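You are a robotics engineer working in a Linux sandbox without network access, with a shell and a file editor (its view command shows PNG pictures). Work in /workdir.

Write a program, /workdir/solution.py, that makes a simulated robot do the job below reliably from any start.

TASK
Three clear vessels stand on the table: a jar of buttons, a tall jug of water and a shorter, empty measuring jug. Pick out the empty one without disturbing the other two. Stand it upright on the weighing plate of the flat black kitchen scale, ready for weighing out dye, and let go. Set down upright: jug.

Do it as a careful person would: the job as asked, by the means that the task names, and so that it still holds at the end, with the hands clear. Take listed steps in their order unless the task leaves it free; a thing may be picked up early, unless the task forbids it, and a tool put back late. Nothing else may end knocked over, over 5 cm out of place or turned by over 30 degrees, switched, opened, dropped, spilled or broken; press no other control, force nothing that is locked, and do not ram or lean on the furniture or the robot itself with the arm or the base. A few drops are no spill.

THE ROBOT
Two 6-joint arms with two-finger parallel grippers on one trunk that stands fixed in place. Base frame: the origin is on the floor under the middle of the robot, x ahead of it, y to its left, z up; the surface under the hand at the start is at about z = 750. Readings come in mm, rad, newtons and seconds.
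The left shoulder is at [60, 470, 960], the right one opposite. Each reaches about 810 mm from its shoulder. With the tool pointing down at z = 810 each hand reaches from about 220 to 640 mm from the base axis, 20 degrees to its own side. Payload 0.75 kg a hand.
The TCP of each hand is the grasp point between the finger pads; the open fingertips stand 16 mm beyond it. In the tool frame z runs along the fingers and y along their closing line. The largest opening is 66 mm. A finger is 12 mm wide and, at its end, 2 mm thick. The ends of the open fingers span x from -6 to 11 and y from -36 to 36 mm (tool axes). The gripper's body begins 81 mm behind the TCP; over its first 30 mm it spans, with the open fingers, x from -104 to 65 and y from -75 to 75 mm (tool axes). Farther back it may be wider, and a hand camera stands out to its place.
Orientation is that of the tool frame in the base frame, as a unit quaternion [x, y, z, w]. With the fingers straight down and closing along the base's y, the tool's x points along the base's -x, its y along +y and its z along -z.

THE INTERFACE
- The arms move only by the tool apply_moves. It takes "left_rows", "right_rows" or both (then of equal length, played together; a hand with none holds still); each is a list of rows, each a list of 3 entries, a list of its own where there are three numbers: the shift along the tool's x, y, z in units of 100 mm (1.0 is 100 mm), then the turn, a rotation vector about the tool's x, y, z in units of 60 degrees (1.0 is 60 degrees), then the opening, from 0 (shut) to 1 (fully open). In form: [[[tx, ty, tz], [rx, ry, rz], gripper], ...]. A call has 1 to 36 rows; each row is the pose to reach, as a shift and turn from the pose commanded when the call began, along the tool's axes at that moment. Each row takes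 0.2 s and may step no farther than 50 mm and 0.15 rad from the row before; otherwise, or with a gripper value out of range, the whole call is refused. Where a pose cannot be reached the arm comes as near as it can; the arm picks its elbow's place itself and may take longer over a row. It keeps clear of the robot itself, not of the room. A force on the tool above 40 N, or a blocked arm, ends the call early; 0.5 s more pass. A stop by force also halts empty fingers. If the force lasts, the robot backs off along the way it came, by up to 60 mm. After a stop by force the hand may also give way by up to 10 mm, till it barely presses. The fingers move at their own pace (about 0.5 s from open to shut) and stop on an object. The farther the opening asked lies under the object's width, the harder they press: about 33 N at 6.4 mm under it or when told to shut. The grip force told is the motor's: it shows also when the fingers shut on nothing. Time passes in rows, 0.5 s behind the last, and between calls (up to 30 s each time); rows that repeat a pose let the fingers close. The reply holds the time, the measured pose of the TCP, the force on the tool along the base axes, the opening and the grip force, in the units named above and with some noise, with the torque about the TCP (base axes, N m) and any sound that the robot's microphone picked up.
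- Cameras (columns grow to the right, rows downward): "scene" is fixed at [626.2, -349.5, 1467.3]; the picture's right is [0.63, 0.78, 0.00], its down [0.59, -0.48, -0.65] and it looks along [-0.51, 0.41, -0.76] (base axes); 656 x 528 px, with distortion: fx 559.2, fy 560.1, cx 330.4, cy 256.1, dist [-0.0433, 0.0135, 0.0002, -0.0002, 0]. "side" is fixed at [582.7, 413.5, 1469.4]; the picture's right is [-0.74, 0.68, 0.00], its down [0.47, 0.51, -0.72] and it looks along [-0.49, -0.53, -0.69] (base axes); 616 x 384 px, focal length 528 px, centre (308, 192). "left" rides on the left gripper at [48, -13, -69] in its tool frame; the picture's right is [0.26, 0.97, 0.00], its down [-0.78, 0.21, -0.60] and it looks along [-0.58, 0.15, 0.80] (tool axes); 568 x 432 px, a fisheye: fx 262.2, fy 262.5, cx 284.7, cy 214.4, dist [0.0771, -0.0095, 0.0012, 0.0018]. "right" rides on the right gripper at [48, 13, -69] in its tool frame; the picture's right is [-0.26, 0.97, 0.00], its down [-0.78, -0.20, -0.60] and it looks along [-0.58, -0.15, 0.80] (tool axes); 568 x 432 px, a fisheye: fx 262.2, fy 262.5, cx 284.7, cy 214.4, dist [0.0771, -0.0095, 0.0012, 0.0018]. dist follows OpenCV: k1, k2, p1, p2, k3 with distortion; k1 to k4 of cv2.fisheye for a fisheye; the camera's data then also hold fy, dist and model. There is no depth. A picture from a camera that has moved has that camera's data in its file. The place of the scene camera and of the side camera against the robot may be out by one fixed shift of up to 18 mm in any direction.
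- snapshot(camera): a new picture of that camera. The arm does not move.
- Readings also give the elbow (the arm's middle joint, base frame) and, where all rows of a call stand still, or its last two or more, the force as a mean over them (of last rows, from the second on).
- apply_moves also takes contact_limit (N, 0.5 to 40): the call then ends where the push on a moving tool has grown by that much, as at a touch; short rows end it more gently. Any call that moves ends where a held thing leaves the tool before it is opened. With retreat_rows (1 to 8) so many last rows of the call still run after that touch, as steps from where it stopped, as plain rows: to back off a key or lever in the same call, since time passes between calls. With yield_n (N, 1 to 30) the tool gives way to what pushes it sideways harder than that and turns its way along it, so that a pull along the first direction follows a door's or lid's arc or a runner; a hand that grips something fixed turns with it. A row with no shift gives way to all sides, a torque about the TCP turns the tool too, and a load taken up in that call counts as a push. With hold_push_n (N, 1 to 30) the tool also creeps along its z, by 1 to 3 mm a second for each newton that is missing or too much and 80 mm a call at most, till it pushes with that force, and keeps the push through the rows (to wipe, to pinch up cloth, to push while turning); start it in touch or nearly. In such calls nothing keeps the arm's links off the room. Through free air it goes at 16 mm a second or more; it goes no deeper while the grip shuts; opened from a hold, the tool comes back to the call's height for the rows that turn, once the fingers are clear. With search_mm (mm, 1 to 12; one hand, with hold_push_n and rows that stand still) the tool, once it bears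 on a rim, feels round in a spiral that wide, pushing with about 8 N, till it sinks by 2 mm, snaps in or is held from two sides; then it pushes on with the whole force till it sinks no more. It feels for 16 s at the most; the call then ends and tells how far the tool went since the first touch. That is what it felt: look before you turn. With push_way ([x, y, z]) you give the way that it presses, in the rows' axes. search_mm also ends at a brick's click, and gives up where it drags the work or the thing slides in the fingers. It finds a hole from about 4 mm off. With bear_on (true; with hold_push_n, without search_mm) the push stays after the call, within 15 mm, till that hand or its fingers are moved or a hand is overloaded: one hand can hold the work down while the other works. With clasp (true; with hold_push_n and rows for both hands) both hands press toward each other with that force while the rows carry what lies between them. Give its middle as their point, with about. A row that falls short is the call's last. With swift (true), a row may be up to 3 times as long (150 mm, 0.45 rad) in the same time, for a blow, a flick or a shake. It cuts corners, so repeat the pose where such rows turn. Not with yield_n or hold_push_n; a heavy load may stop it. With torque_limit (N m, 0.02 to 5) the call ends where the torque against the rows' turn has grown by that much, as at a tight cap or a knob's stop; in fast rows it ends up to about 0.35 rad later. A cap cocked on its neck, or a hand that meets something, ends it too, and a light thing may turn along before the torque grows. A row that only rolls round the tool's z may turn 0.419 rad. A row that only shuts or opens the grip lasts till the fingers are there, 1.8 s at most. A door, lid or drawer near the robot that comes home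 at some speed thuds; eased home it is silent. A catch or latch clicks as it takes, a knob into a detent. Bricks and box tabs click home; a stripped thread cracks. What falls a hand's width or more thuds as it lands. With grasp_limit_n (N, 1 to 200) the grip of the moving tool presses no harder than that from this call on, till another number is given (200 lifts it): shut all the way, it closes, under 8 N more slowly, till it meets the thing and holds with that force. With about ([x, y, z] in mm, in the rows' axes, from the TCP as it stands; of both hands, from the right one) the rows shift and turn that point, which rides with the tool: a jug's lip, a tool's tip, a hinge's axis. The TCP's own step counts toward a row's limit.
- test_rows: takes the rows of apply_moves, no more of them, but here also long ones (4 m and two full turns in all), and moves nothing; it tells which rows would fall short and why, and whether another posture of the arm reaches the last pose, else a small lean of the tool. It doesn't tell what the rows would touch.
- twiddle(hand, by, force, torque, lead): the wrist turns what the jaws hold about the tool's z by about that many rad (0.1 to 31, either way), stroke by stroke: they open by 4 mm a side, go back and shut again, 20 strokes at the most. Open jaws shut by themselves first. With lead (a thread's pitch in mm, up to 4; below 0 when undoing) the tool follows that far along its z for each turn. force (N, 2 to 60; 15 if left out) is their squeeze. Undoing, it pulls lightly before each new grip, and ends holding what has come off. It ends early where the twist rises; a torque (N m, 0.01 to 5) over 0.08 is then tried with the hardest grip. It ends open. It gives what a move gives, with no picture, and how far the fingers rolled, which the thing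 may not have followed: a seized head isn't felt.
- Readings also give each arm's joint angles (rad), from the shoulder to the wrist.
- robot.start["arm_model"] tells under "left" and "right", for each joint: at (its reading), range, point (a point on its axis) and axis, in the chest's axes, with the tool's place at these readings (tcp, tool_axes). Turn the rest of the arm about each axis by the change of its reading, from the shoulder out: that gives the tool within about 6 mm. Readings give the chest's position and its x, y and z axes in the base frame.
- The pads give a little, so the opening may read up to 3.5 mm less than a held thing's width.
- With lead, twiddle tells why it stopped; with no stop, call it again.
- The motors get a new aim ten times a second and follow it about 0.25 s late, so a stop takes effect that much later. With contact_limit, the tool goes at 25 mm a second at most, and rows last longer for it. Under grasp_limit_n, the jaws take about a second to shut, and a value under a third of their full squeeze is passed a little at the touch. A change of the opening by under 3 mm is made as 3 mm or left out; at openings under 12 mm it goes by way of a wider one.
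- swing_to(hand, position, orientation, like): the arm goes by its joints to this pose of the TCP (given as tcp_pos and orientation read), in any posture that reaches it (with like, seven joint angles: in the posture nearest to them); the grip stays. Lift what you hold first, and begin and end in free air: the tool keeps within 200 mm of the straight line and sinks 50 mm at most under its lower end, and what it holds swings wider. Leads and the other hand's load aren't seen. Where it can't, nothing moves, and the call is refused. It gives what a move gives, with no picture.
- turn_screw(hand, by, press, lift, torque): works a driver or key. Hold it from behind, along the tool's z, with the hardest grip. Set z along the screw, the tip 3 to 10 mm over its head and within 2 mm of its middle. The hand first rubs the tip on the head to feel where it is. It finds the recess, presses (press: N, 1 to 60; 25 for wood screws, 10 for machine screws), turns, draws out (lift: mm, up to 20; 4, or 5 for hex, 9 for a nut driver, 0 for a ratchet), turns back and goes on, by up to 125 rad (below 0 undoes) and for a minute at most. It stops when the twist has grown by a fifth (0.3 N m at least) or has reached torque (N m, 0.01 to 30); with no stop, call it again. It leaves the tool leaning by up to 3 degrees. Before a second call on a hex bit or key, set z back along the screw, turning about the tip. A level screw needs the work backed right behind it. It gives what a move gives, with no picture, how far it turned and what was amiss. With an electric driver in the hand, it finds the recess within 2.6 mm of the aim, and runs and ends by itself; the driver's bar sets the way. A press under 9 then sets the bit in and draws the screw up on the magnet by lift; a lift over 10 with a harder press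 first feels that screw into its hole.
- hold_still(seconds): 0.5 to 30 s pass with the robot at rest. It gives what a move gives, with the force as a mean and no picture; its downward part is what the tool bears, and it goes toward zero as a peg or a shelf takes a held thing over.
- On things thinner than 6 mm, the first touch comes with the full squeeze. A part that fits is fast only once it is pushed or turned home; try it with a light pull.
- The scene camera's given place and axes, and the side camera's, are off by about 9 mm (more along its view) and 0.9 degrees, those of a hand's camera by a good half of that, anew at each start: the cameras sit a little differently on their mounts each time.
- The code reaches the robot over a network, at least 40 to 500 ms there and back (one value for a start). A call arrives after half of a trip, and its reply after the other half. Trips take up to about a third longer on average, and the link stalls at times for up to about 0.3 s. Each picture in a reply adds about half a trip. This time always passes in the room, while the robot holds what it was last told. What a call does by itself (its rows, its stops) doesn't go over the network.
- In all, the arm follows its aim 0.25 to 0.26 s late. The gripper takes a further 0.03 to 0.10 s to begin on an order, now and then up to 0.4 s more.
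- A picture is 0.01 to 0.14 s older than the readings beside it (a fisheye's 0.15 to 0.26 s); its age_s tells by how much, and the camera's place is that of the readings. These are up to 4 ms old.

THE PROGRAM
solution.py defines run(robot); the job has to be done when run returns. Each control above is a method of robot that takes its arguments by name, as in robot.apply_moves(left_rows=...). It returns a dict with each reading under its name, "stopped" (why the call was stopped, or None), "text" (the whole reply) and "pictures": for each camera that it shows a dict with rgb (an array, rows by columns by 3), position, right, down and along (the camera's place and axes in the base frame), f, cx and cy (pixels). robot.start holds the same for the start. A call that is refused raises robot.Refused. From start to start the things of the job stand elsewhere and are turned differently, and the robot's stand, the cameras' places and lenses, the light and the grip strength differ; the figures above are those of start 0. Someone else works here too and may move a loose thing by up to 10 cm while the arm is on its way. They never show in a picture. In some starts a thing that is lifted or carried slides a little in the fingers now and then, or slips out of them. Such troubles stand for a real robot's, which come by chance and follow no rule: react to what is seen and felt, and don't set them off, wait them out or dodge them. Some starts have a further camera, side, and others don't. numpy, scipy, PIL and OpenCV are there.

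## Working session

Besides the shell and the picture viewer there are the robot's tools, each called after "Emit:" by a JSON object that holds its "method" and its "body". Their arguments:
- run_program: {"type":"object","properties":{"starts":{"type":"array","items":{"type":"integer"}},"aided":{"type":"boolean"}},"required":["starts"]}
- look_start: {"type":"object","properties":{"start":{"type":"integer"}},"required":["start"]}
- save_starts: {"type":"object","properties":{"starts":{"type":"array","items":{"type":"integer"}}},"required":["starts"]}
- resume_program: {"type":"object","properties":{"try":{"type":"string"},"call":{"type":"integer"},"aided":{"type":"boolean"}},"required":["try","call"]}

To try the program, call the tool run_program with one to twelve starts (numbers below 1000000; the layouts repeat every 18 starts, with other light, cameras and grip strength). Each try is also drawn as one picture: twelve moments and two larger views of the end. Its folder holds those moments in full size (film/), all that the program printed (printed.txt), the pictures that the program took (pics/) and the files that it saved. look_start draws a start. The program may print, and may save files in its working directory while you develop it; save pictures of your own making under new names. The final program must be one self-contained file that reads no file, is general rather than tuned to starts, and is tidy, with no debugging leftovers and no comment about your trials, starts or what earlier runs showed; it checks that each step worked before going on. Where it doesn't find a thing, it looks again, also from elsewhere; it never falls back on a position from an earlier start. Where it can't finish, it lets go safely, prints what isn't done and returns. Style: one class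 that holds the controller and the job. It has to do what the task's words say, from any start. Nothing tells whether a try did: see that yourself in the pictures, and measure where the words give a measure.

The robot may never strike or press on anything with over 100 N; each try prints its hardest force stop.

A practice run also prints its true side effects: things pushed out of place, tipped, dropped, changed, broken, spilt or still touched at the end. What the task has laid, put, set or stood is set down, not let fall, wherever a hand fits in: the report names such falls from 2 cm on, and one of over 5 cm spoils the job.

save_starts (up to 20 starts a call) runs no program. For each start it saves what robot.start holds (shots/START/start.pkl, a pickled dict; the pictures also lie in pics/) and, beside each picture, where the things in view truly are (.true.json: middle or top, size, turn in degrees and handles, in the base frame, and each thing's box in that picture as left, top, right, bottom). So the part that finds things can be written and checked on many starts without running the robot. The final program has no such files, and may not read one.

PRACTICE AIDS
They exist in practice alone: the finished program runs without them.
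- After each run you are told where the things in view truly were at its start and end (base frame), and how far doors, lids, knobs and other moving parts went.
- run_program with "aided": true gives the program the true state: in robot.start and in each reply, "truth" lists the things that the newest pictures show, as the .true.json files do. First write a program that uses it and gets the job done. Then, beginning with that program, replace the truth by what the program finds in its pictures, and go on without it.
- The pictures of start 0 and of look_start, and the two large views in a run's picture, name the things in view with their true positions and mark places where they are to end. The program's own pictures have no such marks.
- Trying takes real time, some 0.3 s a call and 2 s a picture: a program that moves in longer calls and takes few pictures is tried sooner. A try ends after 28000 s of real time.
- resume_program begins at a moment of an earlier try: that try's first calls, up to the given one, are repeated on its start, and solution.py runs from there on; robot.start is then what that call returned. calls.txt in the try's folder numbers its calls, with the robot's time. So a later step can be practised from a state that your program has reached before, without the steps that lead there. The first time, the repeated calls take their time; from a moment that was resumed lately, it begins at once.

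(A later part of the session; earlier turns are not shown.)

View /workdir/ends042.png

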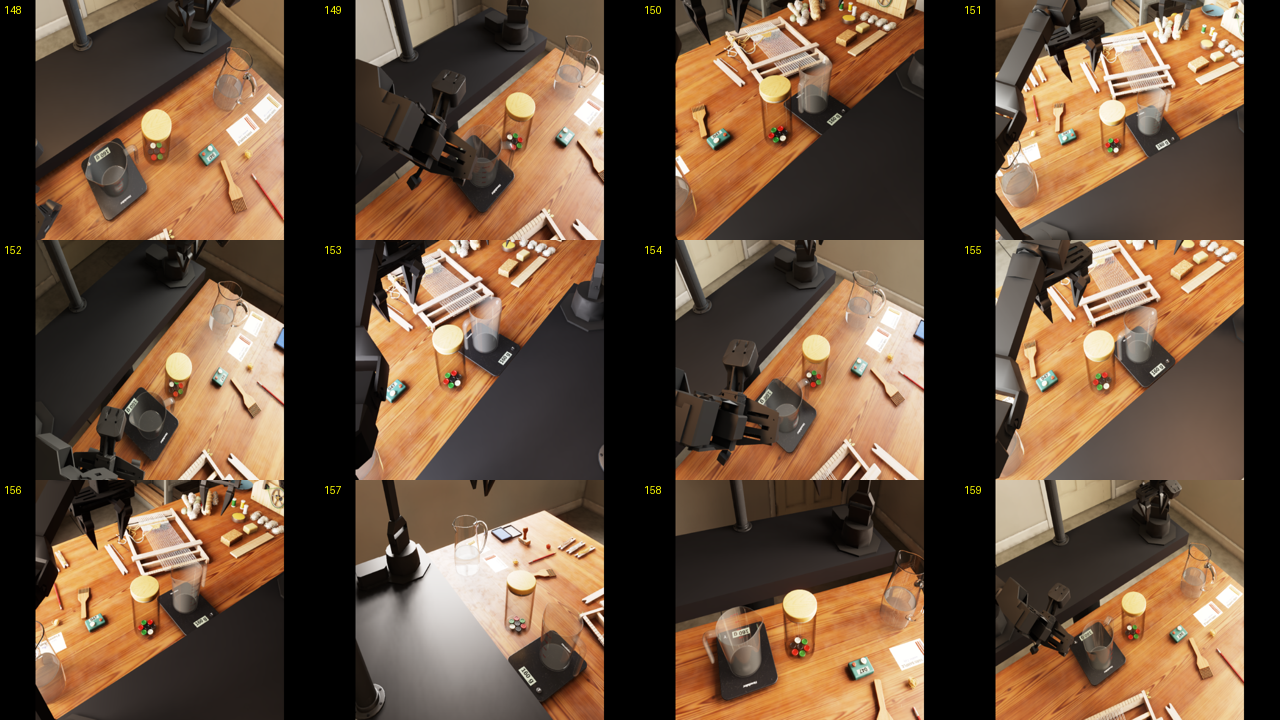

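View /workdir/runs/042_start152/film.png

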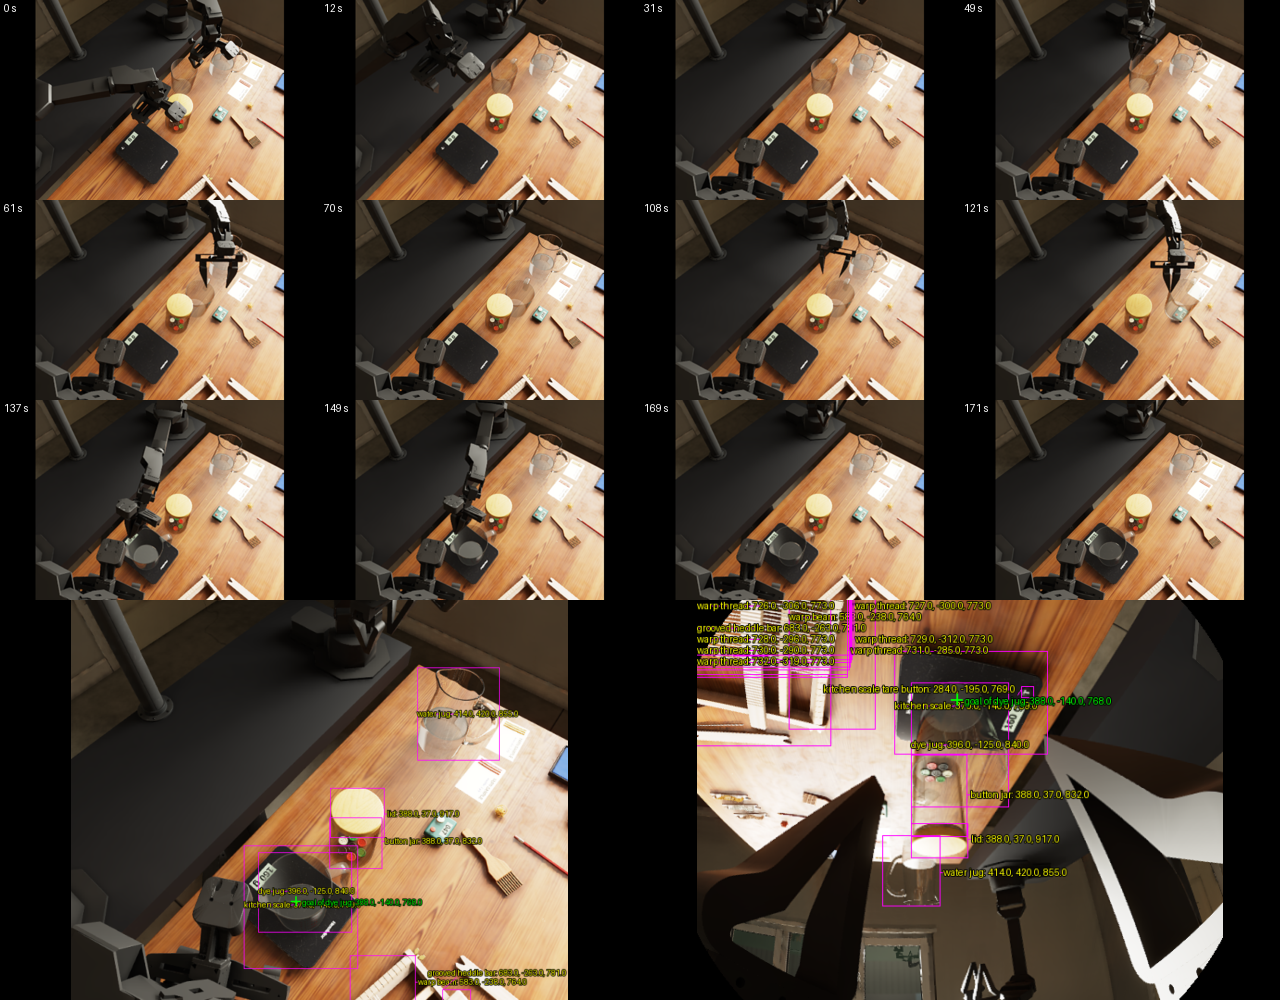

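View /workdir/runs/042_start155/film.png

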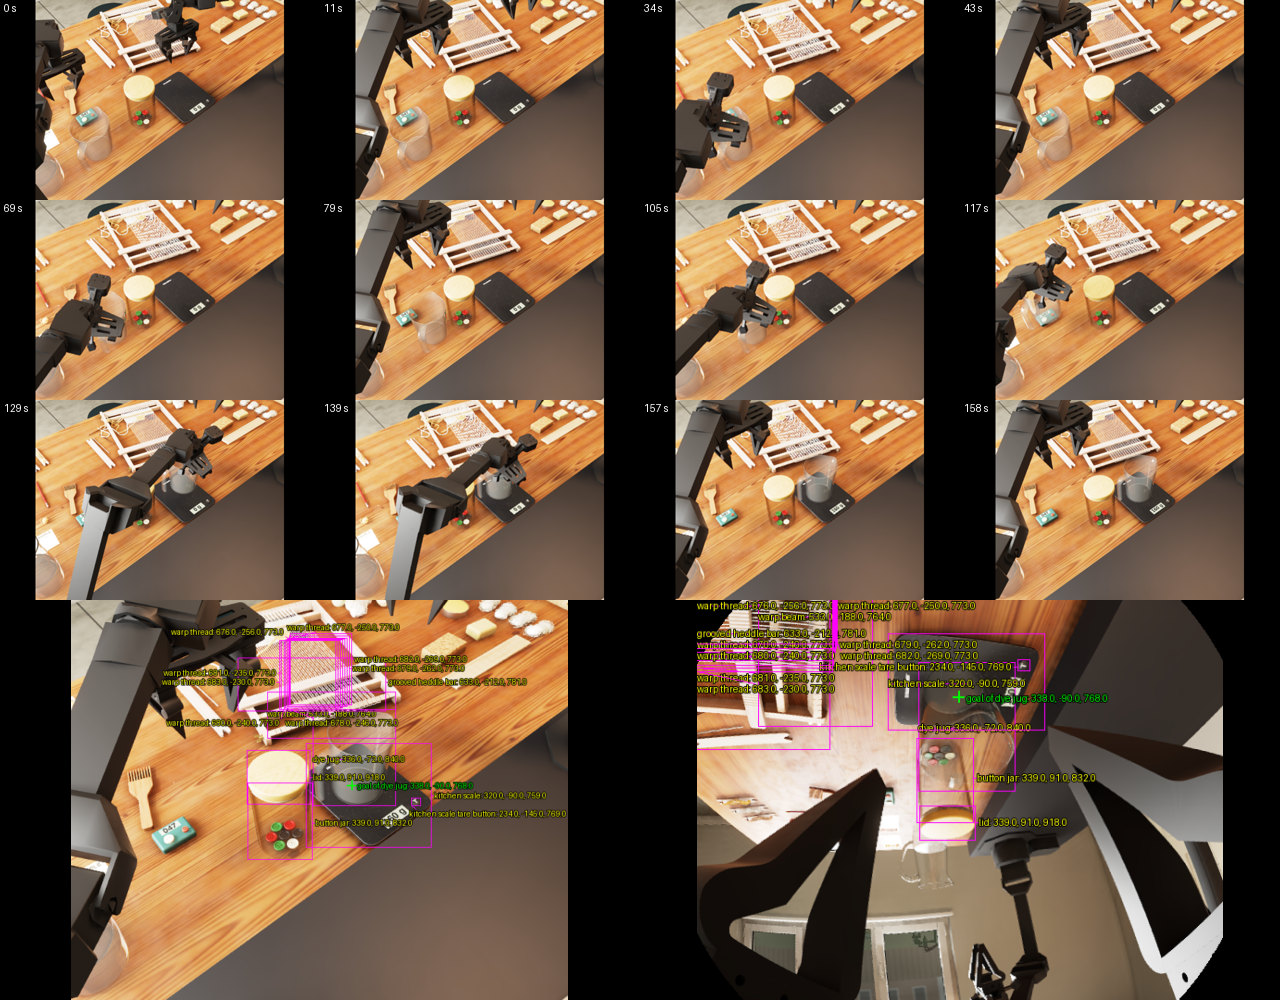

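View /workdir/runs/042_start151/film.png

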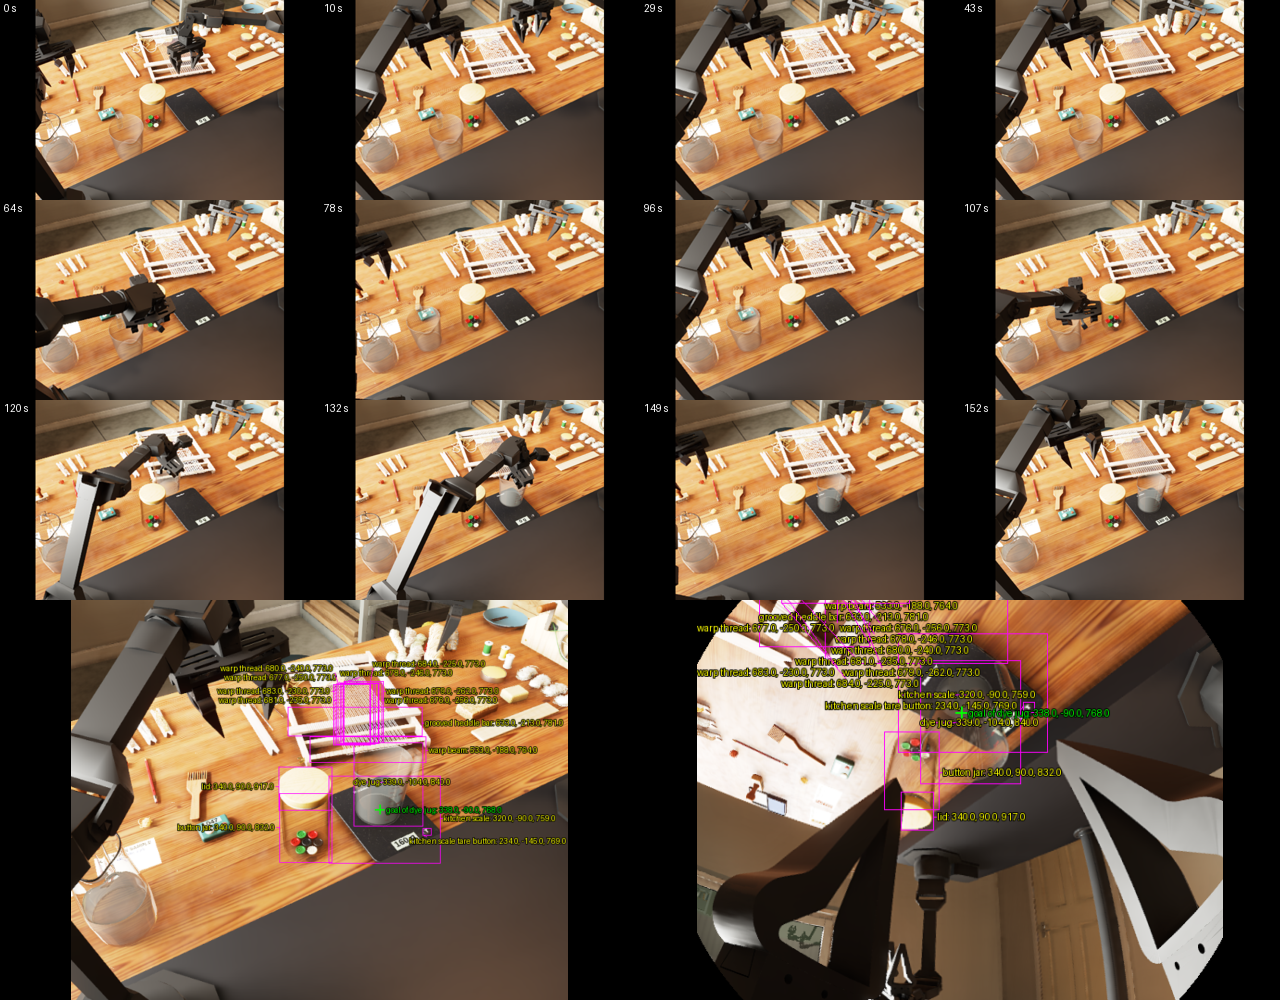

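```bash
cd /workdir && cmp solution.py solution_v42.py && for d in runs/042_*; do cmp solution.py $d/solution.py && echo "same as $d"; done; python3 -m py_compile solution.py && echo compiles; wc -l solution.py; grep -nE "truth|pickle|open\(|imwrite|\.save\(" solution.py; grep -nE "^class |^def " solution.py; ls runs | tail -15
```

```text
same as runs/042_start148
same as runs/042_start149
same as runs/042_start150
same as runs/042_start151
same as runs/042_start152
same as runs/042_start153
same as runs/042_start154
same as runs/042_start155
same as runs/042_start156
same as runs/042_start157
same as runs/042_start158
same as runs/042_start159
compiles
989 solution.py
21:def bearing(degrees):
26:def azimuth(vector):
30:def wrap(degrees):
34:def apart(a, b):
50:def turn_of(pose):
55:def upright(pose):
59:def fallen(pose):
66:def placed(pose, points):
70:def ring(radius, z, spout=0.0, arc=(0, 360)):
76:def rounded_box(length, width, corner, z, x=0.0):
84:def edges(*lines, look="pale", signed=True, faint=1.0):
92:def shape(top, lower=None, wall=None, lid=0.0, at_rest=upright, yaw_step=360, cell=2.0,
139:def edge_fields(rgb):
151:def make_view(picture, on_hand):
158:def project(view, points, fix=np.zeros(6)):
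179:def sample(image, pixels):
184:def evenly(line, measure, spacing):
193:def correlate(view, part, frame, yaws, grid, cell):
214:def steps_within(span, step):
218:def clear_of(taken, places):
226:def search(view, name, near, within, taken, spread):
258:def shown_parts(view, form, pose):
277:def probe(seen, offsets):
303:def adjust(sightings, expected, spreads, rounds=6):
331:def track(view, name, pose, fix=np.zeros(6), spread=STANDING, reaches=(8, 5, 3, 2)):
347:def rate(seen):
358:def score_of(seen):
362:def evidence(sightings):
366:def candidates(view, name, near, within, taken=(), spread=STANDING):
376:def best_turned(seen, span, spread):
382:def find(views, name, near, within, taken=(), spread=STANDING):
400:def outline_fit(view, pose, shifts):
417:def find_fallen(views, near, taken):
438:def fit_together(found, spreads):
476:def tool_turn(heading, tilt, lean=0.0):
482:def pinch_pose(foot, heading, tilt):
489:def drawn_back(position, turn, far):
495:def reach_and_bend(positions, turns):
505:def balls_at(hand, positions, turns):
511:def gap_between(balls, posts):
520:def post(pose, height, radius, out=0.0):
525:def other_vessels(things):
533:def strain_of(gaps, reach, bend):
539:def route(start, jar, goal, radius, lift):
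552:def headings_along(feet, heading, tilt):
562:def plate_of(scale):
567:def is_fallen(jug):
571:def off_side(jug, heading):
576:def plan_carry(things, shunned):
615:def free_spot(things, near):
623:def plan_rescue(things, spot, shunned):
657:class JugToScale:
988:def run(robot):
039_start144
040_start144
041_start144
042_start148
042_start149
042_start150
042_start151
042_start152
042_start153
042_start154
042_start155
042_start156
042_start157
042_start158
042_start159
```

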